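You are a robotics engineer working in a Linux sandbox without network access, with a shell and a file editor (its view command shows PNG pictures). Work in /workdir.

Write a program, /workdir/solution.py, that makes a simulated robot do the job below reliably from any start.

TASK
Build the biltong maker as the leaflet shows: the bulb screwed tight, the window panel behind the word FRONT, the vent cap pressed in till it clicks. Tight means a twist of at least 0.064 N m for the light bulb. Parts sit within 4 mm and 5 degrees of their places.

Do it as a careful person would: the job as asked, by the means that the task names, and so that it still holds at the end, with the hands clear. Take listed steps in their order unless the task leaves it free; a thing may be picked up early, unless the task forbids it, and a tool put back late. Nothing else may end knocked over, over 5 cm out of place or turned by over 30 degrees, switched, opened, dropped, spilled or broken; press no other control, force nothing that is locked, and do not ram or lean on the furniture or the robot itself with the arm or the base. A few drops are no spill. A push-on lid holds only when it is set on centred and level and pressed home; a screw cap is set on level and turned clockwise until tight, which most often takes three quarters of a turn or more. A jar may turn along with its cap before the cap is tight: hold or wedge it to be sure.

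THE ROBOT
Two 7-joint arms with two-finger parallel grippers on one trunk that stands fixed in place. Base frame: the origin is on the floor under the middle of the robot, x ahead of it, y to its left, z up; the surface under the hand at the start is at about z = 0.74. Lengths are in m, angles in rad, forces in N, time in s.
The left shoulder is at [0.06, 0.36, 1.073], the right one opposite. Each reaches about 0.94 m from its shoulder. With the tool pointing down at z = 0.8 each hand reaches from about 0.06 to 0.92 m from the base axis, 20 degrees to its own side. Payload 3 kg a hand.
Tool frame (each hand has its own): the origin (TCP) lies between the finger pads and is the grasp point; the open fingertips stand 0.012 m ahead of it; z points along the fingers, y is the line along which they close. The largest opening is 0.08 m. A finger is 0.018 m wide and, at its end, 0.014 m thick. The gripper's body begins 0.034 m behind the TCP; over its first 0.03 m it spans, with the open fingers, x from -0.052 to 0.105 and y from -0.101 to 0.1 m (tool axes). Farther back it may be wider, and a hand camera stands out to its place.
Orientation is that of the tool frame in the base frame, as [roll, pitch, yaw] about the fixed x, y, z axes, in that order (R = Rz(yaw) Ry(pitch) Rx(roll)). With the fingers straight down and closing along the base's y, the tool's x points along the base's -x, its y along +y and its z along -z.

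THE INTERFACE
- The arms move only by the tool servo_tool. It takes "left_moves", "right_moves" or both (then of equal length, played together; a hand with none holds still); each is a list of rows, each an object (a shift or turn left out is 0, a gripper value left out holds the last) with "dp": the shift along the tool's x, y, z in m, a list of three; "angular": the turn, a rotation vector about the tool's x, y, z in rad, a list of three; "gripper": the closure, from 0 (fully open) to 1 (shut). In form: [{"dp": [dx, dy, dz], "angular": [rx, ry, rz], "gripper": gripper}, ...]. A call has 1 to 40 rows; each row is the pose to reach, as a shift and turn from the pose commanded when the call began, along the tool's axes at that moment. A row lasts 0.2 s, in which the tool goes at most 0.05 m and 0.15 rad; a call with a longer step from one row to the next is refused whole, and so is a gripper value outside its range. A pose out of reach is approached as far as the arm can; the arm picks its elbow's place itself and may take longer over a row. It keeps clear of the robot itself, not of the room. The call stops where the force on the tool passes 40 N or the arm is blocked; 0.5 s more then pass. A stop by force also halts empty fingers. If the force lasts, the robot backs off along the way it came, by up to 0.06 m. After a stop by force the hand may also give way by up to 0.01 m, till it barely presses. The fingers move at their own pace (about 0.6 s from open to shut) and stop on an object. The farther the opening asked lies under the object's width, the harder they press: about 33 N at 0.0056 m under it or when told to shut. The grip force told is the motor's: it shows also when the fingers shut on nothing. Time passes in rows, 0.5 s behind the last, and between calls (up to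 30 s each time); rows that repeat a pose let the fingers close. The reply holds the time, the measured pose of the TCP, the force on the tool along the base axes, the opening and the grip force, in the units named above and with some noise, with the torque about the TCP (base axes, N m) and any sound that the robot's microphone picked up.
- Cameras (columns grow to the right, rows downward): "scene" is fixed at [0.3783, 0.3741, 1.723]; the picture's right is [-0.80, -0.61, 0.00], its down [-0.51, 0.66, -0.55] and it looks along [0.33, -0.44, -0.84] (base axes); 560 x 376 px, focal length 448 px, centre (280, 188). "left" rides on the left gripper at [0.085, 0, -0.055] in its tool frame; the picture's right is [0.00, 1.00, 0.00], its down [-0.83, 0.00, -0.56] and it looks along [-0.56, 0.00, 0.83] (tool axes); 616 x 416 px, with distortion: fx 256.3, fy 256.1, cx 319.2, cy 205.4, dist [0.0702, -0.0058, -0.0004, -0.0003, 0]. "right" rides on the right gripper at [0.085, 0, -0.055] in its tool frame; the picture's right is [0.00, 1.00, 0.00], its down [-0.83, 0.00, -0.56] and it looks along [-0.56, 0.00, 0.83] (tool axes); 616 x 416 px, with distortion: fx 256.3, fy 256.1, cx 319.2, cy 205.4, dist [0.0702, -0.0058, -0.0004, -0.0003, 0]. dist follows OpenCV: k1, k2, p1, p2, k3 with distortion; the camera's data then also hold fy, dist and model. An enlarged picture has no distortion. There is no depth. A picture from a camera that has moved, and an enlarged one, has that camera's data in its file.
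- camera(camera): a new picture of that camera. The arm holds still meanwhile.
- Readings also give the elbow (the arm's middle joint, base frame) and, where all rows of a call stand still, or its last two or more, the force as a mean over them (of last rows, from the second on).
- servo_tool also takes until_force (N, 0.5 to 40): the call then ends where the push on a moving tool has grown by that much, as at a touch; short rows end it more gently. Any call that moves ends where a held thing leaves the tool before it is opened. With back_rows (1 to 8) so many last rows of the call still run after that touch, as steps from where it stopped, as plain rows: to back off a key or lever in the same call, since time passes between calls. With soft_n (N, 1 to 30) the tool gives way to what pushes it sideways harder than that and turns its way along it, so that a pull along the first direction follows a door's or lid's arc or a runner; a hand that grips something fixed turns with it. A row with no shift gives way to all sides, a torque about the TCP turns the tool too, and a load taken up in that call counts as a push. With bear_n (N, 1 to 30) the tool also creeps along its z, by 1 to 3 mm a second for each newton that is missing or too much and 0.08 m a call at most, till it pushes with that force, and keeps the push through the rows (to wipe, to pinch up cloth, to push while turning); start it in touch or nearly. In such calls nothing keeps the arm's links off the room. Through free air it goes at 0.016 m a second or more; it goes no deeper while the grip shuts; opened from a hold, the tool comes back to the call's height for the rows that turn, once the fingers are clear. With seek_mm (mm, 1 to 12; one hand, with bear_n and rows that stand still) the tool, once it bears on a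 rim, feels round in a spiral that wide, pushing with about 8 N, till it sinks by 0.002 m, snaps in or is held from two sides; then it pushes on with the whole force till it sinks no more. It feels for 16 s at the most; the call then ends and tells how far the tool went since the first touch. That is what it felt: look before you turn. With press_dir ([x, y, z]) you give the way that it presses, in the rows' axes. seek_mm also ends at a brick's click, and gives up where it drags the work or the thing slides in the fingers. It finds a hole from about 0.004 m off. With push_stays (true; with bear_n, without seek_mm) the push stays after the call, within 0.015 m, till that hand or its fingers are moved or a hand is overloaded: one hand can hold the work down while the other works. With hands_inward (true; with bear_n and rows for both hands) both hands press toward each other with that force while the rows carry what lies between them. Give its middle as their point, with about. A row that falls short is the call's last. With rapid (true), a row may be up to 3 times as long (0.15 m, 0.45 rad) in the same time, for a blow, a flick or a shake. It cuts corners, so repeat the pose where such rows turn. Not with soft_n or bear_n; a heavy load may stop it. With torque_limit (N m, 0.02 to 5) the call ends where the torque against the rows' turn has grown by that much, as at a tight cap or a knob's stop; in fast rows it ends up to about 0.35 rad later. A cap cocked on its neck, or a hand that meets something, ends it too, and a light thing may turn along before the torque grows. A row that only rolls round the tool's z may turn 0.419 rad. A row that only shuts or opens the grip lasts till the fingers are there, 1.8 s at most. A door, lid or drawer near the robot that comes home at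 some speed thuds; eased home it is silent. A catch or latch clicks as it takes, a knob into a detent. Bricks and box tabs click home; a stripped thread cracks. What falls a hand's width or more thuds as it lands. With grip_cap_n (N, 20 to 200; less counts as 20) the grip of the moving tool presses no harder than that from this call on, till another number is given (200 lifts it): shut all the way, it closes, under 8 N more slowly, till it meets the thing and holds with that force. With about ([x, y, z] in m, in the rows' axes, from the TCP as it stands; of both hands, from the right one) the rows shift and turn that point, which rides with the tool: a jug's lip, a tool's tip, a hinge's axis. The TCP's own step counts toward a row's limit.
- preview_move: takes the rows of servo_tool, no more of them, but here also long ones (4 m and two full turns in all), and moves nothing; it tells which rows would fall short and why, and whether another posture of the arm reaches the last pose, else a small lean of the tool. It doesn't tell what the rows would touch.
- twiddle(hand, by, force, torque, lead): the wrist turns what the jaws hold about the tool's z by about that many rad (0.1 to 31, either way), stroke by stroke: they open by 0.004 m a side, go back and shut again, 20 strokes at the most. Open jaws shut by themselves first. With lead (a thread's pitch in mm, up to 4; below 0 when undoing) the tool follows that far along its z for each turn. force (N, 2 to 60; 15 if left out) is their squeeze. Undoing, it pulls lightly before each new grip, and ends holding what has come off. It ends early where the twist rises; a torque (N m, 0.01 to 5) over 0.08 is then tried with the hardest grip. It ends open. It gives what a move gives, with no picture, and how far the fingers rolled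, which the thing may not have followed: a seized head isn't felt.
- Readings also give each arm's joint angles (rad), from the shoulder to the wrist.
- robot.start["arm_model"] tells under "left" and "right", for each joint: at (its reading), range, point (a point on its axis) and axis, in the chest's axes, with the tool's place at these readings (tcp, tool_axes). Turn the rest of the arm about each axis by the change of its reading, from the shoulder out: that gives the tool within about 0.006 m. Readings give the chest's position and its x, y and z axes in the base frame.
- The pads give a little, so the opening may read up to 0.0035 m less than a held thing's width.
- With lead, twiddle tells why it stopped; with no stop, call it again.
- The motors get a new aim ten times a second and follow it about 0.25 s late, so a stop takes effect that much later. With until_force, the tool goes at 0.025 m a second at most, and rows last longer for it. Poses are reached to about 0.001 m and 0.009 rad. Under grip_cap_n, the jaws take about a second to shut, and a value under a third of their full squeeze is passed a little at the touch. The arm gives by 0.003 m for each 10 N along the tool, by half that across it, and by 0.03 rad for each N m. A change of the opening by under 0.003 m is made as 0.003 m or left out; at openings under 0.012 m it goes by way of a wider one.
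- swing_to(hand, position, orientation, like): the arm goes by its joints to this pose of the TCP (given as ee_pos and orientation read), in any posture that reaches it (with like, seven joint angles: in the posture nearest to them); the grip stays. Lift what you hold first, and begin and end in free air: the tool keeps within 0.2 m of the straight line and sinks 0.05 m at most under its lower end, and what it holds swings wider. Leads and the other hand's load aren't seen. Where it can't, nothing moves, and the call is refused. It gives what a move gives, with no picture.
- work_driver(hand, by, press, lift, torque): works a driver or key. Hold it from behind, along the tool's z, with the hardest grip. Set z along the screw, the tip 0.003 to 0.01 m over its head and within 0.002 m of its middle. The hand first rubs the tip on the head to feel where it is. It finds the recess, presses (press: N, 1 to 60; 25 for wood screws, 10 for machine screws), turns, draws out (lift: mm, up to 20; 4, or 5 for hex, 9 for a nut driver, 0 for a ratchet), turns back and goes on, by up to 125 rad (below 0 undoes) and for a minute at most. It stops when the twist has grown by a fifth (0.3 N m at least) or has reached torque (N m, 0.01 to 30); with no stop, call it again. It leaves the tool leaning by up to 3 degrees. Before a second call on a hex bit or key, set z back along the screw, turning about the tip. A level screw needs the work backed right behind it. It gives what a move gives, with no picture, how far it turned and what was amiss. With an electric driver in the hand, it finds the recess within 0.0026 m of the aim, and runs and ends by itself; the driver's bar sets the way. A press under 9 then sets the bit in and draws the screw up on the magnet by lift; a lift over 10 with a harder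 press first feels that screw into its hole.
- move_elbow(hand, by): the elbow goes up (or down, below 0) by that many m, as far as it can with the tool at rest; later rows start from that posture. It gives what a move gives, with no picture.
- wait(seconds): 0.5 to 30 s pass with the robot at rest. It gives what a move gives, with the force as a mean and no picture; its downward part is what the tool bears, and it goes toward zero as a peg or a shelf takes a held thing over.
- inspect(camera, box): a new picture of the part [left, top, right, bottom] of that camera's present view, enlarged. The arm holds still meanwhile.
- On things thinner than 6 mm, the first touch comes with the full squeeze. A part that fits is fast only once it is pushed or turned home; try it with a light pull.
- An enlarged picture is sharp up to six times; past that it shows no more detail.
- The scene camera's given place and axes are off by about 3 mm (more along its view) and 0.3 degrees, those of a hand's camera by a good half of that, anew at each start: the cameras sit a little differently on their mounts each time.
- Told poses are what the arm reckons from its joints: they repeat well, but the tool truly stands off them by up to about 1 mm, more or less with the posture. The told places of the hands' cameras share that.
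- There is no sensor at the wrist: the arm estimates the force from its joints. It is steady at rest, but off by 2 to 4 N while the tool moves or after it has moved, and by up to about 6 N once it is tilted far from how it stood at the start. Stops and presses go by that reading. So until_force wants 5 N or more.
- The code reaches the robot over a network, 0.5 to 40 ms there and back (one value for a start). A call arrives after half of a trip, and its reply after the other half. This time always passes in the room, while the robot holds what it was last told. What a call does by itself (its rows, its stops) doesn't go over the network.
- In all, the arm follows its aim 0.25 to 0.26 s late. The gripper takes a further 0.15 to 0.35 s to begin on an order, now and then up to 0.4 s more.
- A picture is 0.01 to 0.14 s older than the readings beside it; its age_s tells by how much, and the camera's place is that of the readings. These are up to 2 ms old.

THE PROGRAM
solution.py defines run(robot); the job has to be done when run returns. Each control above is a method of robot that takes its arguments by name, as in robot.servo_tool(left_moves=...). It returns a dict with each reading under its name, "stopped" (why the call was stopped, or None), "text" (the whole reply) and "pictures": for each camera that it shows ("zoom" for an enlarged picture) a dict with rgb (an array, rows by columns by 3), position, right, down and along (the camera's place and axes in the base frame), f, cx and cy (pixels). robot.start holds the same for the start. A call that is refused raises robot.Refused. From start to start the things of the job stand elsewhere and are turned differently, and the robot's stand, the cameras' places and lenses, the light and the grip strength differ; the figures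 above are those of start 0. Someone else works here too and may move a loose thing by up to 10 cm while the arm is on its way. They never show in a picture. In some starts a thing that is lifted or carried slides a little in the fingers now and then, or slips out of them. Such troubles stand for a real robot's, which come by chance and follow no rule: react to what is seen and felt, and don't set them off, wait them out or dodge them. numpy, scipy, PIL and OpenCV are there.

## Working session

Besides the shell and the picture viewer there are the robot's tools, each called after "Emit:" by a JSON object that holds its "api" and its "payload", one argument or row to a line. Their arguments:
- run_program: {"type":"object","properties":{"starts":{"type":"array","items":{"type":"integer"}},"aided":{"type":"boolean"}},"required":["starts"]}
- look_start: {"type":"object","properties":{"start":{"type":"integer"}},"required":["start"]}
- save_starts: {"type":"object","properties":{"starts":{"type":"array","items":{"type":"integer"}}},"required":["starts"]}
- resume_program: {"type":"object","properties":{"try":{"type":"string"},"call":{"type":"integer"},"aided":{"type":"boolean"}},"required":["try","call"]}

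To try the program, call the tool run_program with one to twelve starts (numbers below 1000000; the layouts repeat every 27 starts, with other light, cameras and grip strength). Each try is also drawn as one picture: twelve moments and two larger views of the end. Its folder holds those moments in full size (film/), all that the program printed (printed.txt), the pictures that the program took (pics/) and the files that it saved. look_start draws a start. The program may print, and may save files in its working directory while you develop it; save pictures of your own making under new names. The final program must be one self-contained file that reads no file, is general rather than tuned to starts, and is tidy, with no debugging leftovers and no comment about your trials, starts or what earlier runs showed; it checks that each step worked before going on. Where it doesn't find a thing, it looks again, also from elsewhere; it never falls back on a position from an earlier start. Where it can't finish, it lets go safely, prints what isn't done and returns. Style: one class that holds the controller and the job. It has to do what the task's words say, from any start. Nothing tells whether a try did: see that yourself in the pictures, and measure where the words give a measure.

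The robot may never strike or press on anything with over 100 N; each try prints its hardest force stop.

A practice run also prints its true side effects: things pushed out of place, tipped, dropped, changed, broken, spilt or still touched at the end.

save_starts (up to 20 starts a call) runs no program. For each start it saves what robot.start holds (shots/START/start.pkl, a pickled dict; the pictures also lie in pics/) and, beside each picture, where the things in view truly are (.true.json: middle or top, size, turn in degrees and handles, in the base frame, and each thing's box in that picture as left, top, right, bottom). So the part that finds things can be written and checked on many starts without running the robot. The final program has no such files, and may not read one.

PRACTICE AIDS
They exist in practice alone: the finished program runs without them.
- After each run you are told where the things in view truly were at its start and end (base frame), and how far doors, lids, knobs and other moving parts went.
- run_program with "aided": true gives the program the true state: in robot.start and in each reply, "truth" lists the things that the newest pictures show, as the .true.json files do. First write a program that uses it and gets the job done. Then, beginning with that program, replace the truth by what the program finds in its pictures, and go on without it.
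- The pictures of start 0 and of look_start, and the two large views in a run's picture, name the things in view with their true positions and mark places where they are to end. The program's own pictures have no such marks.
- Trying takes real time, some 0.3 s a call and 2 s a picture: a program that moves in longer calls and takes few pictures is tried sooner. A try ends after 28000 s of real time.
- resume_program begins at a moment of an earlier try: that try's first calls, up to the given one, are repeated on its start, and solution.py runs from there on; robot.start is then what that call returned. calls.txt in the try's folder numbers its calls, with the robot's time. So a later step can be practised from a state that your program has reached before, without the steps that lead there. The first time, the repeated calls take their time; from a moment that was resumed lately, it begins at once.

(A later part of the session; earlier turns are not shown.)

```bash
cd /workdir && cat src/15_arm.py src/17_grips.py src/20_vision.py
```

```text
def tool_angles(hand, pose):
    """A tool pose as position, yaw, roll and tilt, the yaw wound as this hand's wrist allows."""
    yaw, roll, pitch = Rotation.from_matrix((pose @ DOWN)[:3, :3]).as_euler("ZXY", degrees=True)
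    middle = -60 * SIDE[hand]
    return np.r_[pose[:3, 3], middle + wrap(yaw - middle), roll, -pitch]


def tool_poses(values):
    poses = np.tile(np.eye(4), (len(values), 1, 1))
    poses[:, :3, :3] = Rotation.from_euler("ZXY", values[:, 3:] * (1, 1, -1), degrees=True).as_matrix()
    poses[:, :3, 3] = values[:, :3]
    return poses @ DOWN


def leg_length(start, end):
    """The length of a leg between two sets of tool angles, a turn of 2 degrees counting as 1 cm."""
    return max(np.linalg.norm(end[:3] - start[:3]), np.abs(end[3:] - start[3:]).sum() / 200)


def path_through(stops, step, ease=False):
    """Tool poses along straight legs, a step apart at most; with ease, each leg starts and ends slowly."""
    values = []
    for start, end in zip(stops[:-1], stops[1:]):
        steps = leg_length(start, end) / step
        share = np.linspace(0, 1, int(np.ceil(steps)) + 1)[1:]
        if ease:
            speed = np.minimum(1, np.arange(1, np.ceil(steps) + 3) / 3)
            speed = np.minimum(speed, speed[::-1])
            share = np.cumsum(speed) / speed.sum()
        values += list(start + share[:, None] * (end - start))
    return tool_poses(np.array(values or stops[-1:]))


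def ways_between(start, end):
    """Ways to try between two sets of tool angles: plain ones by their length, then detours."""
    ways = [[start, end]]
    for height, inward in product(np.arange(0.85, 1.33, 0.04), (1.2, 0.7, 0.62, 0.54, 0.47)):
        rise = [np.r_[stop[:2], max(stop[2], height), stop[3:]] for stop in (start, end)]
        near = [np.r_[min(stop[0], inward), stop[1:]] for stop in rise]
        ways += [[start, near[0], end], [start, near[1], end], [start, *near, end],
                 [start, rise[0], *near, rise[1], end],
                 [start, rise[0], np.r_[near[0][:3], end[3:]], rise[1], end],
                 [start, rise[0], np.r_[near[1][:3], start[3:]], rise[1], end]]
    distinct = {}
    for way in ways:
        way = [way[0], *(b for a, b in zip(way, way[1:]) if leg_length(a, b) > 1e-6)]
        distinct[np.round(way, 3).tobytes()] = way
    random, detours = np.random.default_rng(0), []
    for _ in range(300):
        shares = np.sort(random.random((2, 6)), axis=0)
        swerves = random.normal(size=(2, 6)) * (0.05, 0.07, 0.06, 15, 0, 10) + (0, 0, 0.03, 0, 0, 0)
        detours.append([start, *(start + shares * (end - start) + swerves), end])

    def length(way):
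        return sum(map(leg_length, way, way[1:])) + 0.04 * len(way)

    return sorted(distinct.values(), key=length) + sorted(detours, key=length)


def angle_between(a, b):
    return np.degrees(np.arccos(np.clip(dot(a, b), -1, 1)))


def frames(origins, x_axes, z_axes):
    poses = np.tile(np.eye(4), (len(origins), 1, 1))
    x_axes = unit(x_axes - dot(x_axes, z_axes)[:, None] * z_axes)
    poses[:, :3] = np.stack([x_axes, np.cross(z_axes, x_axes), z_axes, origins], -1)
    return poses


def arm_links(hand, shoulder, poses):
    """For each tool pose, with the elbow up: the arm's reach to spare, and where its links are.

    The room left in the wrist joints counts as reach too, at two millimetres a degree.
    """
    pointing = poses[:, :3, 2]
    knuckle = poses[:, :3, 3] - WRIST_TO_TCP * pointing
    wrist, forearm = knuckle, unit(knuckle - shoulder - (0, 0, UPPER_ARM))
    for _ in range(4):
        outward = knuckle - wrist + FOREARM * forearm
        outward = unit(outward - dot(outward, pointing)[:, None] * pointing)
        wrist = knuckle - WRIST_OFFSET * outward
        span = np.linalg.norm(wrist - shoulder, axis=1)
        along = unit(wrist - shoulder)
        up = unit((0, 0, 1) - along[:, 2:] * along)
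        lift = np.arccos(np.clip((UPPER_ARM ** 2 + span ** 2 - FOREARM ** 2) / (2 * UPPER_ARM * span), -1, 1))
        elbow = shoulder + UPPER_ARM * (np.cos(lift)[:, None] * along + np.sin(lift)[:, None] * up)
        slope = -FOREARM_BEND - np.arcsin(UPPER_ARM * np.sin(lift) / FOREARM)
        forearm = np.cos(slope)[:, None] * along + np.sin(slope)[:, None] * up
    bend = np.degrees(np.arctan2(dot(forearm, outward), dot(forearm, pointing)))
    swivel = angle_between(np.cross(outward, pointing), np.cross(up, along))
    roll = np.degrees(np.arctan2(dot(outward, poses[:, :3, 1]), -dot(outward, poses[:, :3, 0])))
    roll = wrap(roll * SIDE[hand] - (ROLL_INWARD - ROLL_OUTWARD) / 2)
    room = np.minimum.reduce([bend + 9, 170 - bend, 110 - swivel,
                              (ROLL_INWARD + ROLL_OUTWARD) / 2 - 8 - np.abs(roll)])
    spare = np.minimum.reduce([UPPER_ARM + FOREARM - span, span - 0.28, room / 500])
    return spare, link_boxes(hand, elbow, wrist, knuckle, up, pointing)


def link_boxes(hand, elbow, wrist, knuckle, up, pointing):
    """The wrist and the forearm, each as its poses and its boxes; both bulge to the inner side."""
    bulge = np.array([-0.06, 0.125]) * SIDE[hand]
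    wrist_boxes = [box((-0.1, 0.05), 0.06, (-0.085, 0.055)), box((-0.145, -0.035), bulge, 0.055)]
    arm_boxes = [box(0.06, bulge, (-FOREARM, 0)), box(0.06, 0.115, (-FOREARM - 0.06, 0.07 - FOREARM))]
    return [(frames(knuckle, knuckle - wrist, pointing), np.array(wrist_boxes)),
            (frames(wrist, up, unit(wrist - elbow)), np.array(arm_boxes))]


def linkage(model, angles):
    """At these joint angles: the tool's pose, a point on each joint's axis, and those axes."""
    pose, points, axes = model["chest"], [], []
    for point, axis, angle in zip(model["point"], model["axis"], angles - model["at"]):
        points.append(apply(pose, point))
        axes.append(pose[:3, :3] @ axis)
        pose = pose @ about(point, twist(np.r_[0, 0, 0, np.multiply(axis, angle)]))
    tip = shift(*model["tcp"])
    tip[:3, :3] = np.transpose(model["tool_axes"])
    return pose @ tip, np.array(points), np.array(axes)


def swivel_of(model, angles):
    """By how many degrees the elbow's axis is off level."""
    return np.degrees(np.arcsin(linkage(model, angles)[2][3, 2]))


def joint_rates(pose, points, axes):
    return np.vstack([np.cross(axes, pose[:3, 3] - points).T, axes.T])


def joints_for(model, angles, goal):
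    """The joint angles for a nearby tool pose: the arm turns its joints as little as may be."""
    for _ in range(8):
        pose, points, axes = linkage(model, angles)
        rates = joint_rates(pose, points, axes)
        miss = np.r_[goal[:3, 3] - pose[:3, 3], untwist(goal @ inverse(pose))[3:]]
        if np.abs(miss).max() < 0.001:
            break
        for _ in range(2):
            step = rates.T @ np.linalg.solve(rates @ rates.T + 1e-4 * np.eye(6), miss)
            allowed = np.clip(angles + step, *np.transpose(model["range"]))
            rates[:, allowed != angles + step] = 0
        angles = allowed
    return angles


def joints_round(model, angles, third):
    """Joint angles, a small step apart, that swing the elbow round till the third joint has this angle.

    The tool stays where it is. With that joint at zero, the elbow is on top.
    """
    goal, postures = linkage(model, angles)[0], [angles]
    low, high = np.transpose(model["range"])
    way = np.sign(third - angles[2])
    while len(postures) < 80 and way * (third - angles[2]) > 0.02:
        idle = np.linalg.svd(joint_rates(*linkage(model, angles)))[2][-1]
        step = 0.05 * way * idle * np.sign(idle[2])
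        if abs(idle[2]) < 0.1 or (np.where(step > 0, high - angles, angles - low) < 3 * np.abs(step)).any():
            break
        angles = joints_for(model, angles + step, goal)
        postures.append(angles)
    return postures


def joints_along(model, angles, poses):
    """The joint angles as the tool moves on from the first pose, and by how much it falls short."""
    postures, miss = [angles], 0
    for goal in poses[1:] @ inverse(poses[0]) @ linkage(model, angles)[0]:
        postures.append(joints_for(model, postures[-1], goal))
        error = untwist(inverse(goal) @ linkage(model, postures[-1])[0])
        miss = max(miss, np.linalg.norm(error * (1, 1, 1, 0.2, 0.2, 0.2)))
    return postures, miss


def links_at(hand, model, postures):
    places = []
    for angles in postures:
        pose, points, axes = linkage(model, angles)
        knuckle, up = apply(pose, (0, 0, -WRIST_TO_TCP)), np.cross(points[5] - points[3], axes[3])
        places.append((points[3], points[5], knuckle, up, pose[:3, 2]))
    return link_boxes(hand, *np.swapaxes(places, 0, 1))


def separation(poses, boxes, item):
    """How far boxes, carried by each of the poses, keep from a thing; negative when they overlap."""
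    relative = inverse(item.pose) @ poses
    own = relative[:, :3, :3].transpose(0, 2, 1)
    fixed = np.broadcast_to(np.eye(3), own.shape)
    crossed = np.cross(own[:, :, None], fixed[:, None]).reshape(-1, 9, 3)
    crossed[np.linalg.norm(crossed, axis=-1) < 1e-4] = (0, 0, 1)
    axes = np.concatenate([fixed, own, unit(crossed)], 1).transpose(0, 2, 1)
    turned = own @ axes
    theirs = item.shape.boxes
    apart = ((boxes.mean(1) @ turned + relative[:, None, :3, 3] @ axes)[:, :, None]
             - (theirs.mean(1) @ axes)[:, None])
    sizes = ((np.ptp(boxes, axis=1) @ np.abs(turned))[:, :, None]
             + (np.ptp(theirs, axis=1) @ np.abs(axes))[:, None]) / 2
    return (np.abs(apart) - sizes).max(-1).min((1, 2))


def clearance(poses, boxes, things):
    """How far boxes, carried by each of the poses, keep from all the things, up to 5 cm."""
    gaps = np.full(len(poses), 0.05)
    corners = boxes.reshape(-1, 3)
    middles = poses[:, :3] @ np.r_[(corners.min(0) + corners.max(0)) / 2, 1]
    for item in things:
        local, theirs = apply(inverse(item.pose), middles), item.shape.boxes.reshape(-1, 3)
        away = np.linalg.norm(local - np.clip(local, theirs.min(0), theirs.max(0)), axis=1)
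        near = away < np.linalg.norm(np.ptp(corners, axis=0)) / 2 + gaps
        if near.any():
            gaps[near] = np.minimum(gaps[near], separation(poses[near], boxes, item))
    return gaps


def obstacle(pose, *boxes):
    return SimpleNamespace(kind="obstacle", pose=pose, shape=SimpleNamespace(boxes=np.array(boxes)))


def handling(grips, width, spins, force=100, play=0.012):
    """How a kind of part is handled.

    grips are tool poses in the part's frame, each with a cost; the camera may be on either side.
    width is the part's width between the pads, and play how much wider the fingers open for it.
    spins are the motions after which the part fits its seat as before.
    """
    poses = [pose @ turn("z", side) for pose, _ in grips for side in (0, 180)]
    costs = [cost + extra for _, cost in grips for extra in (0, 0.02)]
    return SimpleNamespace(grips=np.array(poses), costs=np.array(costs), width=width,
                           opening=width + play, spins=np.array(spins), force=force)


def turns(axis, step):
    return [turn(axis, angle) for angle in range(0, 360, step)]


def wide_handling():
    grips = [(end @ tool((-offset, 0, PANEL_HEIGHT - depth), tilt=tilt), 4 * offset + 40 * (0.016 - depth))
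             for end, offset, depth, tilt
             in product(turns("z", 180), (0.001, 0.05, 0.095), (0.01, 0.016), (0, 15, 30, 45))]
    return handling(grips, 2 * PANEL_HALF, turns("z", 180))


def gauze_handling():
    """A gauze panel is held over one of the teeth on its ledge."""
    middle = shift(y=(LEDGE_OUT - PANEL_HALF) / 2)
    grips = [(middle @ end @ tool((-offset, 0, height), tilt=tilt),
              4 * abs(offset) + 20 * (height - 0.214) + tilt / 500)
             for end, offset, height, tilt
             in product(turns("z", 180), (-0.0175, 0.0175, 0.045), (0.214, 0.219), (0, 8, 15, 30, 38, 45))]
    return handling(grips, LEDGE_OUT + PANEL_HALF, [np.eye(4)])


def round_handling(height, radius, tilts, spins, **options):
    grips = [(tool((0, 0, height + tilt * 0.0001), yaw, tilt), tilt / 60)
             for yaw, tilt in product(range(0, 360, 30), tilts)]
    return handling(grips, 2 * radius, spins, **options)


def pan_handling():
    grips = [(side @ tool((-0.0495, along, PAN_TOP), yaw=90), 10 * abs(along))
             for side, along in product(turns("z", 180), (0, 0.03, -0.03))]
    return handling(grips, 0.003, turns("z", 180), play=0.018)


def rod_handling():
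    """A rod is round, so the hand may lean to either side of it, and differently in its seat."""
    grips = [(end @ turn("y", roll) @ tool((0, -offset, rise), 90, tilt),
              6 * offset + tilt / 100 + abs(roll) / 100 + 30 * (rise - 0.004))
             for end, roll, (offset, tilt), rise
             in product(turns("z", 180), (0, 10, -10), ((0, 0), (0.03, 0), (0.06, 0), (0.09, 0), (0, 25), (0.09, 25)),
                        (0.004, 0.008))]
    spins = [turn("y", roll) @ end for roll in (0, 10, -10, 20, -20) for end in turns("z", 180)]
    return handling(grips, 2 * ROD_RADIUS, spins, play=0.006)


def base_handling():
    grips = [(tool((0, side * 0.0662, UPRIGHT_TOP - 0.012), tilt=tilt), tilt / 100)
             for side, tilt in product((1, -1), (0, 20))]
    return handling(grips, 0.012, [np.eye(4)])


HANDLING = {
    "bulb": round_handling(BULB_CENTRE + 0.008, BULB_RADIUS, [0], turns("z", 30), force=20),
    "cap": round_handling(CAP_SPIGOT + 0.013, CAP_RADIUS, (0, 15, 30), turns("z", 30), play=0.02),
    "lid": round_handling(LID_TOP + 0.0135, COLLAR_RADIUS, (0, 12, 24), turns("z", 180), play=0.02),
    "back": wide_handling(), "window": wide_handling(), "gauze": gauze_handling(),
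    "pan": pan_handling(), "rod": rod_handling(), "base": base_handling(),
}
MEETINGS = [shift(0.54, 0, 0.85) @ turn("z", yaw) for yaw in (-110, -70, 70, 110)]


def lifting(item):
    """The poses by which a part leaves its place: a panel goes up and along its slot."""
    if item.kind not in PANELS:
        return np.array([shift(z=0.05) @ item.pose])
    back = -0.07 * np.sign(item.pose[0, 0])
    return item.pose @ np.array([shift(z=0.04), shift(back, 0, PANEL_HEIGHT + 0.015)])


def edge_first(seat, edge, tilt, depth, back, snug):
    """The poses that take a part into a seat of this depth, leading with the given point.

    Tilted, and set back from the wall, the part dips that point into the seat. It then goes snug
    up to the wall, which leaves all the play to its other end, and is levelled.
    """
    toward, up = unit(np.multiply(edge, (1, 1, 0))), np.array([0, 0, 1])
    dipped = about(edge, twist(np.r_[0, 0, 0, np.radians(tilt) * np.cross(up, toward)]))
    stops = [(-back, depth + 0.004), (-back, depth - 0.005), (snug, depth - 0.005)]
    poses = [seat @ shift(*(along * toward + height * up)) for along, height in stops]
    return [*(pose @ dipped for pose in poses), poses[-1]]


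def make_view(picture, hand, tool_pose, hands):
    """A picture with its camera's told place on the hand and the hands that may hide things."""
    camera = np.eye(4)
    camera[:3] = np.array([picture[key] for key in ("right", "down", "along", "position")]).T
    light = cv2.GaussianBlur(picture["rgb"].astype(np.float32), (0, 0), 0.6) + 8
    return SimpleNamespace(light=light, focal=picture["f"], hand=hand, hands=hands,
                           centre=np.array([picture["cx"], picture["cy"]]) - 0.5,
                           tool=tool_pose, lens=inverse(tool_pose) @ camera, camera=camera)


def project(view, points):
    local = apply(inverse(view.camera), points)
    return local[..., :2] / np.maximum(local[..., 2:], 1e-3) * view.focal + view.centre


def in_picture(view, pixels):
    return ((pixels > 2) & (pixels < np.array(view.light.shape[1::-1]) - 3)).all(-1)


def sample(image, pixels):
    flat = pixels.reshape(-1, pixels.shape[-2], 2).astype(np.float32)
    values = cv2.remap(image, flat, None, cv2.INTER_LINEAR, borderMode=cv2.BORDER_REPLICATE)
    return values.reshape(pixels.shape[:-1] + image.shape[2:])


def hidden(eye, points, things, skin=0.0007):
    """Which of the points the things hide from the eye."""
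    blocked = np.zeros(points.shape[:-1], bool)
    for item in things:
        into = inverse(item.pose)
        start = apply(into, eye)
        rays = apply(into, points) - start
        rays[np.abs(rays) < 1e-9] = 1e-9
        for low, high in item.shape.boxes:
            if ((low < start) & (start < high)).all():
                continue
            first, second = (low + skin - start) / rays, (high - skin - start) / rays
            enter, leave = np.minimum(first, second).max(-1), np.maximum(first, second).min(-1)
            blocked |= (enter < leave) & (enter > 0) & (enter < 1)
    return blocked


def colour_map(view, name):
    """How surely each pixel shows the named colour, from 0 to 1."""
    red, green, blue = np.log(np.moveaxis(view.light, -1, 0))
    warm, light = red - blue, (red + green + blue) / 3

    def above(value, level, width):
        return np.clip((value - level) / width + 0.5, 0, 1)

    leaf = above(green - (red + blue) / 2, 0.12, 0.06) * (1 - above(warm, 0.15, 0.1))
    wood, table = above(warm, 0.22, 0.12), above(-warm, 0.2, 0.1) * (1 - leaf)
    plain = np.clip(1 - wood - table - leaf, 0, 1)
    level = np.median(light[table > 0.5]) if (table > 0.5).any() else np.median(light)
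    white = plain * above(light, min(level + 0.25, 5.4), 0.2)
    return {"wood": wood, "table": table, "green": leaf, "plain": plain, "white": white,
            "grey": plain - white, "tinted": 1 - plain, "solid": 1 - table,
            "dark": above(level - light, 0.45, 0.4) * (1 - table)}[name].astype(np.float32)


def plan_view(views, name, height, grid):
    """The named colour as the views show it at this height, and where they show it at all."""
    points = np.dstack([grid, np.full(grid.shape[:2], height)])
    total, weight = np.zeros((2,) + grid.shape[:2], np.float32)
    for view in views:
        eye, pixels = view.camera[:3, 3], project(view, points)
        if not hasattr(view, "free"):
            view.free = free_pixels(view)
        steep = unit(eye - points)[..., 2] ** 6
        seen = steep * in_picture(view, pixels) * sample(view.free, pixels)
        total += seen * sample(colour_map(view, name), pixels)
        weight += seen
    return (total + 0.003) / (weight + 0.01)


def free_pixels(view):
    """A mask of the pixels that no hand covers."""
    mask = np.ones(view.light.shape[:2], np.float32)
    for hand in view.hands:
        for corners in hand.shape.boxes:
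            points = apply(hand.pose, box_skin(corners, 0.03))
            points = points[apply(inverse(view.camera), points)[:, 2] > 0.03]
            if len(points):
                hull = cv2.convexHull(project(view, points).astype(np.int32))
                cv2.fillConvexPoly(mask, hull, 0.0)
    return mask


def scan(views, kind, height, region, count=1, step=0.003):
    """The likeliest places of a kind of thing standing at this height, with their scores."""
    form = SHAPES[kind]
    pad = int(0.19 / step)
    xs, ys = (np.arange(low - pad * step, high + pad * step, step) for low, high in region)
    grid = np.dstack(np.meshgrid(xs, ys, indexing="ij"))
    maps = [plan_view(views, name, height + points[0, 2], grid) for name, points in form.marks]
    rows, columns = len(xs) - 2 * pad, len(ys) - 2 * pad
    yaws = np.arange(-90, 90, 3.0) if form.period else [0.0]
    best, best_yaw = np.zeros((2, rows, columns), np.float32)
    for yaw in yaws:
        score = np.ones((rows, columns), np.float32)
        for colours, (_, points) in zip(maps, form.marks):
            cells = np.round(apply(turn("z", yaw), points)[:, :2] / step).astype(int) + pad
            score *= 0.1 + 0.9 * sum(colours[i:i + rows, j:j + columns] for i, j in cells) / len(cells)
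        best_yaw[score > best] = yaw
        best = np.maximum(best, score)
    found = []
    for _ in range(count):
        i, j = np.unravel_index(best.argmax(), best.shape)
        pose = shift(xs[i + pad], ys[j + pad], height) @ turn("z", best_yaw[i, j])
        found.append((float(best[i, j]) ** (1 / len(maps)), pose))
        cv2.circle(best, (int(j), int(i)), int(0.012 / step), 0.0, -1)
    return found


def lines_of(item, eye):
    """The pieces of line that a thing shows to an eye, in the thing's frame."""
    eye = apply(inverse(item.pose), eye)
    lines = [item.shape.pieces]
    for start, end, radius in item.shape.tubes:
        ends = np.array([start, end], float)
        side = unit(np.cross(ends[1] - ends[0], eye - ends[0])) * radius
        lines.append(pieces([ends + side, ends - side]))
    for centre, radius in item.shape.balls:
        sight = eye - centre
        share = radius / np.linalg.norm(sight)
        across = unit(np.cross(sight, (0.3, 0.1, 1)))
        axes = np.array([across, np.cross(unit(sight), across), unit(sight)])
        rim = np.array(ring(radius * np.sqrt(1 - share ** 2), radius * share)) @ axes
        lines.append(rim[rim.mean(1)[:, 2] > -0.5 * radius] + centre)
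    return np.concatenate(lines)


def lever(frame, points, gradients):
    """How values with these gradients at these points change with a twist in this frame."""
    local = gradients @ frame[:3, :3]
    return np.c_[local, np.cross(apply(inverse(frame), points), local)]


def trace(view, item, others, reach, peaks=6):
    """Looks for edges in a picture, up to reach to both sides of each visible line of a thing."""
    eye = view.camera[:3, 3]
    lines = apply(item.pose, lines_of(item, eye))
    ends = project(view, lines)
    length = np.linalg.norm(ends[:, 1] - ends[:, 0], axis=1)
    depth = apply(inverse(view.camera), lines.mean(1))[:, 2]
    keep = in_picture(view, ends).all(1) & (length > 1.5) & (depth > 0.03)
    tested = lines[:, :1] + np.array([0.1, 0.5, 0.9])[:, None] * (lines[:, 1:] - lines[:, :1])
    keep[keep] = ~hidden(eye, tested[keep], [item, *others, *view.hands]).any(1)
    if keep.sum() < 3:
        return None
    lines, ends, length, depth = lines[keep], ends[keep], length[keep], depth[keep]
    along, pixel = ends[:, 1] - ends[:, 0], depth / view.focal
    normal = unit(along[:, ::-1] * (1, -1))
    half = int(np.clip(reach / np.median(pixel), 4, 90))
    spots = ends[:, :1] + np.linspace(0.1, 0.9, 8)[:, None] * along[:, None]
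    steps = np.arange(-half - 2, half + 3)
    profile = sample(view.light, spots[:, :, None] + steps[:, None] * normal[:, None, None]).mean(1)
    slope = np.linalg.norm(profile[:, 2:] ** 1.5 - profile[:, :-2] ** 1.5, axis=-1)
    before, at, after = slope[:, :-2], slope[:, 1:-1], slope[:, 2:]
    contrast = np.linalg.norm(np.log(profile[:, 3:-1] / profile[:, 1:-3]), axis=-1)
    crest = np.where((at >= before) & (at > after) & (contrast > 0.025), contrast, 0)
    place = steps[2:-2] + (before - after) / np.minimum(2 * (before - 2 * at + after), -1e-6)
    order = np.argsort(-crest, axis=1)[:, :peaks]
    crest, place = (np.take_along_axis(values, order, 1) for values in (crest, place))
    middle = lines.mean(1)
    sideways = np.c_[normal, -dot(normal, project(view, middle) - view.centre) / view.focal]
    return SimpleNamespace(view=view, item=item, points=middle, pixel=pixel,
                           gradients=sideways @ view.camera[:3, :3].T,
                           weight=np.clip(length / 12, 0.3, 1), strength=crest / (crest + 0.12),
                           offsets=np.where(crest > 0, place, 0) * pixel[:, None])


def settle(traces, rows, sigmas, spent, starts, scales):
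    """From each start, the steps that bring the lines onto nearby edges; the best one is given.

    rows tell how each line moves with the unknowns, sigmas how far these may be off, and spent
    how far they have gone already.
    """
    offsets, strength, pixel, weight = (np.concatenate([getattr(t, key) for t in traces])
                                        for key in ("offsets", "strength", "pixel", "weight"))
    noise = np.hypot(0.0005, 0.5 * pixel)
    steps = starts
    for scale in scales:
        width = np.hypot(scale, 0.7 * pixel)[:, None]
        gaps = offsets - (steps @ rows.T)[..., None]
        pull = strength / (1 + (gaps / width) ** 2) ** 2
        pick = pull.argmax(-1)
        aims = offsets[np.arange(len(offsets)), pick]
        match = pull.max(-1) * weight
        weighted = rows.T * (match / np.hypot(noise, scale / 2) ** 2)[:, None]
        normal = weighted @ rows + np.diag(sigmas ** -2.0)
        right = dot(weighted, aims[:, None]) - spent / sigmas ** 2
        steps = np.linalg.solve(normal, right[..., None])[..., 0]
    score = match.sum(1) - 0.15 * (((steps + spent) / sigmas) ** 2).sum(1)
    best = score.argmax()
    return steps[best], match[best], weight


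def fit(views, loose, fixed, mounts, calibrate=False):
    """Moves the loose things till their lines lie on the edges in the views.

    loose holds pairs of a thing and how far its pose may be off, as a shift and a turn in its
    pivot's frame; if the base is among them, the parts built into it go along with it. Each view's
    camera gives a little too; with calibrate, so do the camera mounts. Each loose thing gets a
    quality, from 0 to 1.
    """
    items = [item for item, _ in loose]
    sigmas = [np.r_[sigma[:3], np.radians(sigma[3:])] + 1e-5 for _, sigma in loose]
    sigmas += [VIEW_ERROR] * len(views) + [MOUNT_ERROR * (1 if calibrate else 1e-3)] * len(HANDS)
    sigmas = np.array(sigmas)
    spent = np.zeros_like(sigmas)
    priors, told = [item.pose for item in items], dict(mounts)
    random = np.random.default_rng(0)
    base = next((i for i, item in enumerate(items) if item.kind == "base"), None)
    riders = [i for i, item in enumerate(items) if item.seat is not None and base is not None]

    def place_all():
        for item, prior, step in zip(items, priors, spent):
            item.pose = prior @ item.pivot @ twist(step) @ inverse(item.pivot)
        for i in riders:
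            items[i].pose = items[base].pose @ inverse(priors[base]) @ items[i].pose
        for hand, step in zip(HANDS, spent[-len(HANDS):]):
            mounts[hand] = told[hand] @ CAMERA @ twist(step) @ inverse(CAMERA)
        for view, step in zip(views, spent[len(items):]):
            view.camera = view.tool @ mounts[view.hand] @ view.lens @ twist(step)

    def improve(chosen, reach, starts, scales):
        place_all()
        traces, rows = [], []
        for (v, view), i in product(enumerate(views), chosen):
            found = trace(view, items[i], [o for o in (*items, *fixed) if o is not items[i]], reach)
            if found:
                block = np.zeros((len(found.points),) + sigmas.shape)
                joints = {i: (1, items[i].pose @ items[i].pivot), len(items) + v: (-1, view.camera),
                          HANDS.index(view.hand) - len(HANDS): (-1, view.tool @ CAMERA)}
                if i in riders and base in chosen:
                    joints[base] = 1, items[base].pose @ items[base].pivot
                for index, (sign, frame) in joints.items():
                    block[:, index] = sign * lever(frame, found.points, found.gradients)
                traces.append(found)
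                rows.append(block.reshape(len(block), -1))
        if not traces:
            return
        step, match, weight = settle(traces, np.vstack(rows), sigmas.ravel(), spent.ravel(),
                                     starts.reshape(len(starts), -1), scales)
        moved = [*chosen, *range(len(items), len(spent))]
        spent[moved] += step.reshape(spent.shape)[moved]
        owners = np.concatenate([[id(t.item)] * len(t.points) for t in traces])
        for i in chosen:
            own = owners == id(items[i])
            items[i].quality = match[own].sum() / (weight[own].sum() + 2)

    for i, item in sorted(enumerate(items), key=lambda pair: pair[0] != base and pair[0] not in riders):
        item.quality = 0.0
        size = np.linalg.norm(item.shape.skin - item.pivot[:3, 3], axis=1).max()
        play = sigmas[i, :3].max() + size * sigmas[i, 3:].max()
        starts = np.zeros((80,) + sigmas.shape)
        starts[1:, i] = random.normal(size=(79, 6)) * sigmas[i]
        first = np.clip(play / 4, 0.001, 0.004)
        improve([i, *riders] if i == base else [i], 2 * play + 0.004, starts, np.geomspace(first, 0.0007, 7))
    for scale in (0.001, 0.0006):
        improve(range(len(items)), 0.004, np.zeros((1,) + sigmas.shape), [scale, 0.0005, 0.0004])
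    place_all()


def lean_of(item, base_pose):
    """The angle by which a built-in panel leans; other parts don't lean."""
    top = apply(inverse(base_pose @ item.seat) @ item.pose, (0, 0, PANEL_HEIGHT))
    return -np.degrees(top[1] / PANEL_HEIGHT) if item.kind in PANELS else 0.0


def overlaps(item, things, depth):
    """Whether a thing reaches this deep into one of the others; a rod may lie in its rest."""
    things = [other for other in things if {other.kind, item.kind} != {"rest", "rod"}]
    depth = min(depth, np.ptp(item.shape.skin, axis=0).min() / 3)
    return clearance(item.pose[None], item.shape.boxes, things)[0] < -depth
```

```bash
cd /workdir && cat src/30_motion.py src/40_look.py
```

```text
def wide_seat(end):
    """The seat of the back panel (1) or the window (-1) in the base's frame."""
    return shift(end * GROOVE_X, 0, GROOVE_FLOOR) @ turn("z", -90 * end)


def gauze_seat(end):
    return shift(0, end * GROOVE_Y, GROOVE_FLOOR) @ turn("z", 90 + 90 * end)


def rod_seat(notch):
    return shift(notch * NOTCH_PITCH, 0, GROOVE_FLOOR + NOTCH_FLOOR + ROD_RADIUS)


def walls(base_pose):
    """The room that the four panels will take, with some to spare."""
    return obstacle(base_pose, *(corners for side in (1, -1) for corners in (
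        box((side * 0.063, side * 0.082), 0.122, (0, BOX_TOP)),
        box(0.082, (side * 0.09, side * 0.122), (0, BOX_TOP)))))


def shortfall(value, enough):
    """A cost that is nothing at enough, one at zero and forbidding below zero."""
    return np.clip(1 - value / enough, 0, None) ** 2 + FORBIDDEN * (value < 0)


class Builder:
    """The robot's controller, what it knows of the table, and the steps of the job."""

    def __init__(self, robot):
        self.robot, self.now = robot, robot.start
        chest = shift(*self.now["chest position"])
        chest[:3, :3] = np.transpose(self.now["chest axes"])
        self.models = {hand: {**self.now["arm_model"][hand], "chest": chest} for hand in HANDS}
        self.shoulders = {hand: apply(chest, self.models[hand]["point"][0]) for hand in HANDS}
        self.lenses = self.now["pictures"]
        self.mounts = {hand: np.eye(4) for hand in HANDS}
        self.held = dict.fromkeys(HANDS)
        self.courses = {hand: [] for hand in HANDS}
        self.room = [obstacle(np.eye(4), box((0.4, 2), 2, (0, TABLE)))]
        self.things = []
        self.base = self.base_start = None
        self.views = []
        self.passes = {}
        self.sounds = []

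    # Moving

    def call(self, name, **arguments):
        reply = getattr(self.robot, name)(**arguments)
        self.now = {**self.now, **reply}
        self.sounds += [line for line in reply["text"].splitlines() if line.startswith("heard")]
        for hand, item in self.held.items():
            if item:
                item.pose = self.pose(hand) @ inverse(item.pivot)
                if self.width(hand) < 0.6 * item.gripped - 0.0002:
                    self.forget_hold(hand)
                    raise RuntimeError(f"the {item.kind} slipped out of the fingers")
        return reply

    def forget_hold(self, hand):
        if self.held[hand]:
            self.held[hand].pivot, self.held[hand] = np.eye(4), None

    def hand_with(self, item):
        return next((hand for hand in HANDS if self.held[hand] is item), None)

    def pose(self, hand):
        return shift(*self.now[hand + "_ee_pos"]) @ turn("xyz", np.degrees(self.now[hand + "_orientation"]))

    def width(self, hand):
        return self.now[hand + "_width"]

    def joints(self, hand):
        return np.array(self.now[hand + "_joint angles"])

    def others(self, *items):
        return [other for other in self.things if not any(other is item for item in items)]

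    def arm(self, hand):
        """The hand and its arm where they are, as obstacles."""
        links = links_at(hand, self.models[hand], [self.joints(hand)])
        return [obstacle(self.pose(hand), *hand_boxes(self.width(hand))),
                *(obstacle(poses[0], *boxes) for poses, boxes in links)]

    def arm_at(self, hand, *poses):
        """The hand and its arm at each of the tool poses, with the elbow up, as obstacles."""
        return [obstacle(place, *boxes) for places, boxes in self.limbs(hand, np.array(poses)) for place in places]

    def limbs(self, hand, poses):
        return [(poses, hand_boxes(OPEN)), *arm_links(hand, self.shoulders[hand], poses)[1]]

    def margins(self, hand, poses, width, things, load=None):
        """For each tool pose: the reach to spare, the arm's clearance, and that of fingers and load."""
        spare, links = arm_links(hand, self.shoulders[hand], poses)
        things, boxes = things + self.room, hand_boxes(width)
        body = [clearance(poses, boxes[:5], things)]
        body += [clearance(places, corners, things) for places, corners in links]
        tip = clearance(poses, boxes[5:], things)
        if load:
            tip = np.minimum(tip, clearance(poses @ inverse(load.pivot), load.shape.boxes, things))
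        return spare, np.min(body, axis=0), tip

    def follow(self, hand, path, width=None, **options):
        """Sends the tool through the poses, one to a row, and tells whether it got through."""
        grip = {} if width is None else {"gripper": float(np.clip(1 - width / OPEN, 0, 1))}
        for first in range(0, len(path), 40):
            steps = [untwist(inverse(self.pose(hand)) @ pose) for pose in path[first:first + 40]]
            rows = [{"dp": step[:3].tolist(), "angular": step[3:].tolist(), **grip} for step in steps]
            self.call("servo_tool", **{hand + "_moves": rows}, **options)
            if self.now["stopped"]:
                return False
        return True

    def move(self, hand, *goals, step=None, **options):
        """Moves the tool straight from goal to goal."""
        stops = [tool_angles(hand, pose) for pose in (self.pose(hand), *goals)]
        step = step or (0.022 if self.held[hand] else 0.038)
        return self.follow(hand, path_through(stops, step, ease=True), **options)

    def set_width(self, hand, width):
        closure = float(np.clip(1 - width / OPEN, 0, 1))
        self.call("servo_tool", **{hand + "_moves": [{"gripper": closure}, {}]})

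    def path_to(self, hand, *stops):
        """The tool's pose, and from there on the poses by which it passes the stops."""
        here = self.pose(hand)
        return np.concatenate([here[None], path_through([tool_angles(hand, here), *stops], 0.02)])

    def route(self, hand, goal, things):
        """The stops of a clear way to the goal, as tool angles, and how far it is from being clear."""
        ways = ways_between(tool_angles(hand, self.pose(hand)), tool_angles(hand, goal))
        best = None
        for way in ways:
            path = self.path_to(hand, *way)
            ramp = 0.004 * np.arange(len(path)) - 0.003
            lack = 0
            margins = self.margins(hand, path, self.width(hand), things, self.held[hand])
            for values, enough in zip(margins, (0.012, 0.018, 0.018)):
                wanted = np.minimum(enough, np.minimum(values[0] + ramp, values[-1] + ramp[::-1]))
                lack = max(lack, (wanted - values).max())
            if best is None or lack < best[1]:
                best = way, lack
            if lack <= 0:
                break
        return best

    def travel(self, hand, *course):
        """Takes the tool to the first pose of a course, ready to go on straight through the rest."""
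        other, things = OTHER[hand], self.others(self.held[hand])
        self.courses[hand] = course
        if not self.held[other] and not self.parked(other) and self.crosses(hand, course, things):
            self.park(other)
        self.go(hand, course[0], things)
        if len(course) > 1:
            path = self.path_to(hand, *(tool_angles(hand, pose) for pose in course[1:]))
            self.swing(hand, self.best_swing(hand, path, things + self.arm(other), 10)[2])

    def crosses(self, hand, course, things):
        """Whether the way to a course, or the course itself, leads close by the other arm."""
        way, _ = self.route(hand, course[0], things)
        path = self.path_to(hand, *way, *(tool_angles(hand, pose) for pose in course))
        _, *alone = self.margins(hand, path, OPEN, [], self.held[hand])
        _, *beside = self.margins(hand, path, OPEN, self.arm(OTHER[hand]), self.held[hand])
        return (np.array(beside) < np.minimum(alone, 0.03)).any()

    def go(self, hand, goal, things):
        things = things + self.arm(OTHER[hand])
        way, lack = self.route(hand, goal, things)
        if lack > 0.01:
            raise RuntimeError(f"the {hand} hand finds no clear way")
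        for stop in way[1:]:
            self.advance(hand, stop, things)
        miss = untwist(inverse(goal) @ self.pose(hand))
        if np.linalg.norm(miss[:3]) > 0.01 or np.linalg.norm(miss[3:]) > 0.08:
            raise RuntimeError(f"the {hand} hand fell short of its goal")

    def advance(self, hand, end, things):
        """Goes one leg of a way, in parts if the elbow would else drift into something."""
        path = self.path_to(hand, end)
        cost, lack, swing = self.best_swing(hand, path, things, 30)
        if cost > 0.003 and len(path) > 6:
            self.advance(hand, (tool_angles(hand, path[0]) + end) / 2, things)
            self.advance(hand, end, things)
        elif lack > 0.02:
            raise RuntimeError(f"the {hand} elbow finds no clear way")
        else:
            self.swing(hand, swing)
            if not self.move(hand, path[-1]):
                raise RuntimeError(f"the {hand} hand met something on its way")

    def best_swing(self, hand, path, things, swivel_left):
        """How to swing the elbow so that it stays clear, though it drifts round, along the path.

        It gives a cost, the clearance or reach that is still lacking, and the joint angles to pass.
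        At the path's end the elbow should be no farther round than swivel_left.
        """
        def gaps(links):
            return np.min([clearance(places, boxes, things + self.room) for places, boxes in links], 0)

        model, options = self.models[hand], []
        wanted = np.minimum(gaps(arm_links(hand, self.shoulders[hand], path)[1]) - 0.004, 0.025)
        for third in (self.joints(hand)[2], 0, 0.3, -0.3, 0.6, -0.6, 0.9, -0.9):
            swing = joints_round(model, self.joints(hand), third)
            postures, miss = joints_along(model, swing[-1], path)
            before, after = (gaps(links_at(hand, model, part)) for part in (swing, postures))
            lack = max(min(before[0], wanted[0]) - before.min(), (wanted - after).max(), miss - 0.002, 0)
            drift = max(abs(swivel_of(model, postures[-1])) - swivel_left, 40 * (abs(postures[-1][2]) - 1), 0)
            options.append((lack + drift / 2000, lack, swing))
            if options[-1][0] < 0.001:
                break
        return min(options, key=lambda option: option[0])

    def swing(self, hand, postures):
        """Swings the elbow through the postures, in steps so small that the tool keeps its place."""
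        place = {"position": self.now[hand + "_ee_pos"], "orientation": self.now[hand + "_orientation"]}
        for angles in postures[:0:-12][::-1]:
            self.call("swing_to", hand=hand, like=angles.tolist(), **place)

    def parked(self, hand):
        return np.linalg.norm(self.pose(hand)[:3, 3] - PARK[hand]) < 0.02

    def park(self, hand):
        self.go(hand, tool(PARK[hand]), self.others(self.held[hand]))

    # Looking

    def look(self, hand, points=None):
        """An enlarged picture of the points, or of nearly all that the hand's camera sees."""
        lens = self.lenses[hand]
        size = np.array(lens["rgb"].shape[1::-1])
        low, high = size * (0.1, 0), size * (0.9, 0.8)
        if points is not None:
            local = apply(inverse(self.pose(hand) @ CAMERA), points)
            spots = np.clip(local[:, :2] / np.maximum(local[:, 2:], 0.02), -1.3, 1.3)
            spots *= 1 + lens["dist"][0] * dot(spots, spots)[:, None]
            pixels = spots * lens["f"] + (lens["cx"], lens["cy"])
            low = np.clip(pixels.min(0) - 15, 0, size - 70)
            high = np.clip(pixels.max(0) + 15, low + 70, size)
        reply = self.call("inspect", camera=hand, box=[int(value) for value in (*low, *high)])
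        hands = [self.arm(hand)[0], *self.arm(OTHER[hand])]
        view = make_view(reply["pictures"]["zoom"], hand, self.pose(hand), hands)
        view.camera = view.tool @ self.mounts[hand] @ view.lens
        return view

    def vantage(self, hand, points, azimuth, elevation, distance):
        """A free tool pose from which the camera sees the points, looking about the given way."""
        options = product(np.arange(-90, 91, 15), range(-9, 76, 12), (-0.05, 0, 0.07, 0.15),
                          (0, 25, -25), (0, 15))
        around, dips, farther, aside, raised = np.array(list(options)).T
        sights = sight_line(azimuth + around, dips)
        eyes = (points.min(0) + points.max(0)) / 2 - sights * (distance + farther[:, None])
        poses = tool_poses(np.c_[eyes, azimuth + around + aside, 0 * aside, 56 - dips + raised])
        poses = poses @ shift(*-CAMERA[:3, 3])
        cost = (angle_between(sights, sight_line(azimuth, elevation)) / 25 + 5 * np.abs(farther)
                + np.abs(aside) / 100 + raised / 100)
        load = self.held[OTHER[hand]]
        arm = self.arm(OTHER[hand]) if load else []
        ahead = self.arm_at(OTHER[hand], *self.courses[OTHER[hand]][-2:]) if load else []
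        spare, body, tip = self.margins(hand, poses, OPEN, self.things + arm + ahead)
        cost += shortfall(spare - 0.015, 0.03) + shortfall(np.minimum(body, tip) - 0.02, 0.028)
        cost += FORBIDDEN * (poses[:, 0, 3] < NEAREST)
        order = np.argsort(cost)[:60]
        for i in order:
            local = apply(inverse(poses[i] @ CAMERA), points)
            outside = (np.abs(local[:, :2]) > local[:, 2:] * (1.1, 0.75)).any(1)
            screens = [*self.others(load), *arm, obstacle(poses[i], *hand_boxes(OPEN))]
            cost[i] += 4 * (outside | hidden(eyes[i], points, screens, skin=0.002)).mean()
        best = order[cost[order].argmin()]
        return poses[best], cost[best]

    def observe(self, hand, points, azimuth, elevation, distance=0.3, frame=None):
        """Goes to see the points, and takes a picture of the frame's points or of these."""
        pose, cost = self.vantage(hand, points, azimuth, elevation, distance)
        if cost >= FORBIDDEN:
            raise RuntimeError(f"the {hand} hand finds no place to look from")
        self.travel(hand, pose)
        return self.look(hand, points if frame is None else frame)

    def refit(self, views, *loose, calibrate=False):
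        """Fits things to the views, and tells whether all of them were found there."""
        items, before = [item for item, _ in loose], self.base.pose
        fit(views, loose, self.others(*items), self.mounts, calibrate)
        for item in self.things:
            if item.seat is not None:
                carried = before if any(item is other for other in self.others(*items)) else self.base.pose
                item.pose = self.base.pose @ item.seat @ turn("x", lean_of(item, carried))
        for hand, item in self.held.items():
            if item:
                item.pivot = inverse(item.pose) @ self.pose(hand)
        return all(item.quality > FOUND for item in items)

    def search(self, views, kind, things, region=WORKSPACE):
        """The best thing of a kind in the views that overlaps none of these things, or None."""
        height = TABLE + {"bulb": 0.004, "rod": 0.013}.get(kind, 0)
        found = []
        for score, pose in scan(views, kind, height, region, {"rod": 10, "holder": 10}.get(kind, 3)):
            item = thing(kind, pose)
            if kind == "rod":
                pose[2, 3] = TABLE + (ROD_ON_REST if self.on_rest(pose) else ROD_RADIUS)
            if score < 0.7 or overlaps(item, things, 0.012):
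                continue
            standing = self.in_slots(item, "window") if kind == "holder" else []
            fit(views, [(item, ROUGHLY)], things + standing, self.mounts)
            if item.quality > FOUND and not overlaps(item, things, 0.003):
                found.append((score ** 2 * item.quality, item))
        return max(found, key=lambda pair: pair[0])[1] if found else None

    def on_rest(self, pose):
        return any((np.abs(apply(inverse(rest.pose), pose[:3, 3])[:2]) < (0.045, 0.05)).all()
                   for rest in self.all_of("rest"))

    def all_of(self, *kinds):
        return [item for item in self.things if item.kind in kinds]

    def in_slots(self, holder, kind):
        return [thing(kind, holder.pose @ shift(0, SLOT_PITCH * (slot - 1.5), SLOT_FLOOR))
                for slot in range(4)]

    def overview(self, stations):
        """Pictures of the table from above, the hands at each pair of places in turn."""
        views = []
        for station in stations:
            for hand, (x, y) in station.items():
                if not self.held[hand]:
                    self.travel(hand, tool((x, y, 1.23), tilt=-8))
                    views.append(self.look(hand))
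        return views

    def rise(self):
        """Takes both hands up from where they start, to see the table from above."""
        for hand in HANDS:
            x, y, z = self.pose(hand)[:3, 3]
            self.move(hand, tool((max(x, 0.5), y, z + 0.02)), tool((max(x, 0.55), min(y, 0.3), 1.2)))

    def survey(self):
        """Finds all the parts, the holder, the rod rest and what stands round them."""
        self.things, self.room = [], self.room[:1]
        views = self.overview(STATIONS)
        for kind in ("base", "lid", "holder", "pan", "rest", "rod", "rod", "rod", "bulb", "cap"):
            item = self.search(views, kind, self.things)
            if not item:
                views += self.overview(MORE_STATIONS)
                item = self.search(views, kind, self.things)
            if not item:
                raise RuntimeError(f"no {kind} is to be seen")
            self.things.append(item)
            if kind == "base":
                self.base = item
                self.find_room(views)
            elif kind == "holder":
                self.things += self.in_slots(item, "window")
        self.room.append(obstacle(self.all_of("bulb")[0].pose, *disc_boxes(0.02, (-0.004, 0.02))))
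        self.views, self.base_start = views, self.base.pose
        self.calibrate(views)
        self.find_panels(views)

    def find_room(self, views):
        """Takes what lies left of the table's edge, and the paper behind the base, as tall obstacles."""
        xs, ys = np.arange(0.5, 1.2, 0.005), np.arange(-0.8, 0.9, 0.005)
        grid = np.dstack(np.meshgrid(xs, ys, indexing="ij"))
        table = plan_view(views, "table", TABLE, grid)[xs < 0.8] > 0.6
        boxes = [box((-1, 2), (ys[table.mean(0) > 0.3].max(), 2), (0, 2))]
        paper = (plan_view(views, "plain", TABLE, grid) > 0.7).astype(np.uint8)
        paper = cv2.morphologyEx(paper, cv2.MORPH_OPEN, np.ones((2, 10), np.uint8))
        x, y, _ = self.base.pose[:3, 3]
        for left in np.arange(y + 0.1, y - 0.6, -0.1):
            rows = paper[:, (ys <= left) & (ys > left - 0.1)].any(1) & (xs > x + 0.12)
            if rows.any():
                foot = xs[rows.argmax()]
                boxes += [box((foot + lean, 2), (left - 0.1, left), (0, TABLE + height))
                          for lean, height in ((0, 0.1), (0.02, 0.2), (0.04, 0.28))]
        self.room.append(obstacle(np.eye(4), *boxes))

    def calibrate(self, views):
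        """Looks at the base from several sides to learn how the cameras sit, and where FRONT is."""
        socket = apply(self.base.pose, [(0, 0, UPRIGHT_TOP - 0.03)])
        frame = apply(self.base.pose, self.base.shape.skin)
        close = []
        for hand in reversed(HANDS):
            for azimuth, elevation in ((15, 75), (80, 55), (0, 40)):
                close.append(self.observe(hand, socket, -SIDE[hand] * azimuth, elevation, 0.28, frame))
        if not self.refit(close + views, (self.base, ROUGHLY), calibrate=True):
            raise RuntimeError("the base is not where it was seen")
        face = np.array(list(product([-0.085], np.linspace(-0.06, 0.06, 120), np.linspace(0.01, 0.026, 12))))
        light = sample(close[-1].light, project(close[-1], apply(self.base.pose, face))).mean(-1)
        if (light < 0.7 * np.percentile(light, 70)).mean() < 0.05:
            self.base.pose = self.base.pose @ turn("z", 180)

    def find_panels(self, views):
        """Tells which panel stands in each slot of the holder, and how."""
        holder = self.all_of("holder")[0]
        frame = apply(holder.pose, box_skin(box(0.123, 0.1, (0, BOX_TOP)), 1))
        tops = apply(holder.pose, box_skin(box((-0.1, 0), 0.08, (0.15, BOX_TOP)), 1))
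        views = views + [self.observe("left", tops, heading(holder.pose) + aside, 45, 0.33, frame)
                         for aside in (-20, 10)]
        self.refit(views, (holder, ROUGHLY))
        self.things = self.others(*self.all_of("window"))
        panels = self.in_slots(holder, "window")
        for slot, blank in enumerate(panels):
            options = [thing("window", blank.pose), thing("gauze", blank.pose),
                       thing("gauze", blank.pose @ turn("z", 180))]
            for option in options:
                fit(views, [(option, STANDING)], self.things + panels[:slot] + panels[slot + 1:], self.mounts)
            panels[slot] = max(options, key=lambda option: option.quality)
        wide = [panel for panel in panels if panel.kind == "window"]
        if len(wide) != 2:
            raise RuntimeError("the holder doesn't hold two wide and two gauze panels")
        edge = dots(0.1, (0, 0), PANEL_HEIGHT, 0.01)
        green = colour_map(views[-1], "green")
        max(wide, key=lambda panel: sample(green, project(views[-1], apply(panel.pose, edge))).mean()).kind = "back"
        self.things += panels

    def look_round(self, item, directions):
        """Pictures of a thing from these directions, each by the free hand that gets there best."""
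        views, points = [], skin_of(item)
        for azimuth, elevation in directions:
            cost, hand = min((self.vantage(hand, points, azimuth, elevation, 0.35)[1], hand)
                             for hand in HANDS if not self.held[hand])
            if cost < FORBIDDEN:
                frame = apply(shift(*item.pose[:3, 3]), box_skin(box(0.12, 0.12, 0), 1))
                views.append(self.observe(hand, points, azimuth, elevation, 0.35, np.vstack([points, frame])))
        return views

    def find_again(self, part):
        """Looks over the table anew, for this part above all, and follows what has been moved."""
        views = self.overview(STATIONS)
        if part and not self.hand_with(part):
            below = thing(part.kind, shift(z=part.home[2, 3] - part.pose[2, 3]) @ part.pose)
            views += self.look_round(below, [(0, 75), (0, 45)])
        for item in self.all_of("base", "holder", "lid", "pan", "rest", "rod", "bulb", "cap", *PANELS):
            if item.seat is None and not self.hand_with(item) and item is not part:
                self.follow_up(item, views)
        if part and not self.hand_with(part) and not self.follow_up(part, views):
            if not self.follow_up(part, views + self.overview(MORE_STATIONS)):
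                raise RuntimeError(f"the {part.kind} is nowhere to be seen")

    def follow_up(self, item, views):
        """Finds a thing where it was, or else wherever it fits better, and tells whether it did."""
        riders = [other for other in self.things if self.rides_on(other, item)]
        things = self.others(item, *riders)
        options = [thing(item.kind, pose) for pose in (item.pose, item.home)]
        for option in options:
            fit(views, [(option, SLID if item.kind in PANELS else ROUGHLY)], things + riders, self.mounts)
        if item.kind not in PANELS:
            options.append(self.search(views, item.kind, things))
        best = max(filter(None, options), key=lambda option: option.quality)
        if best.quality < FOUND:
            return False
        if best.quality > options[0].quality + 0.03 or item.kind in PANELS:
            if item.shape.period == 180 and abs(wrap(heading(best.pose) - heading(item.pose))) > 90:
                best.pose = best.pose @ turn("z", 180)
            for rider in riders:
                rider.pose = rider.home = best.pose @ inverse(item.pose) @ rider.pose
            item.pose = item.home = best.pose
        return True

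    def rides_on(self, item, carrier):
        """Whether a thing goes along when the base or the holder is moved."""
        if carrier.kind == "holder":
            inside = np.abs(apply(inverse(carrier.pose), item.pose[:3, 3])) < (0.1, 0.1, 0.02)
            return item.kind in PANELS and inside.all()
        return carrier.kind == "base" and item.seat is not None
```

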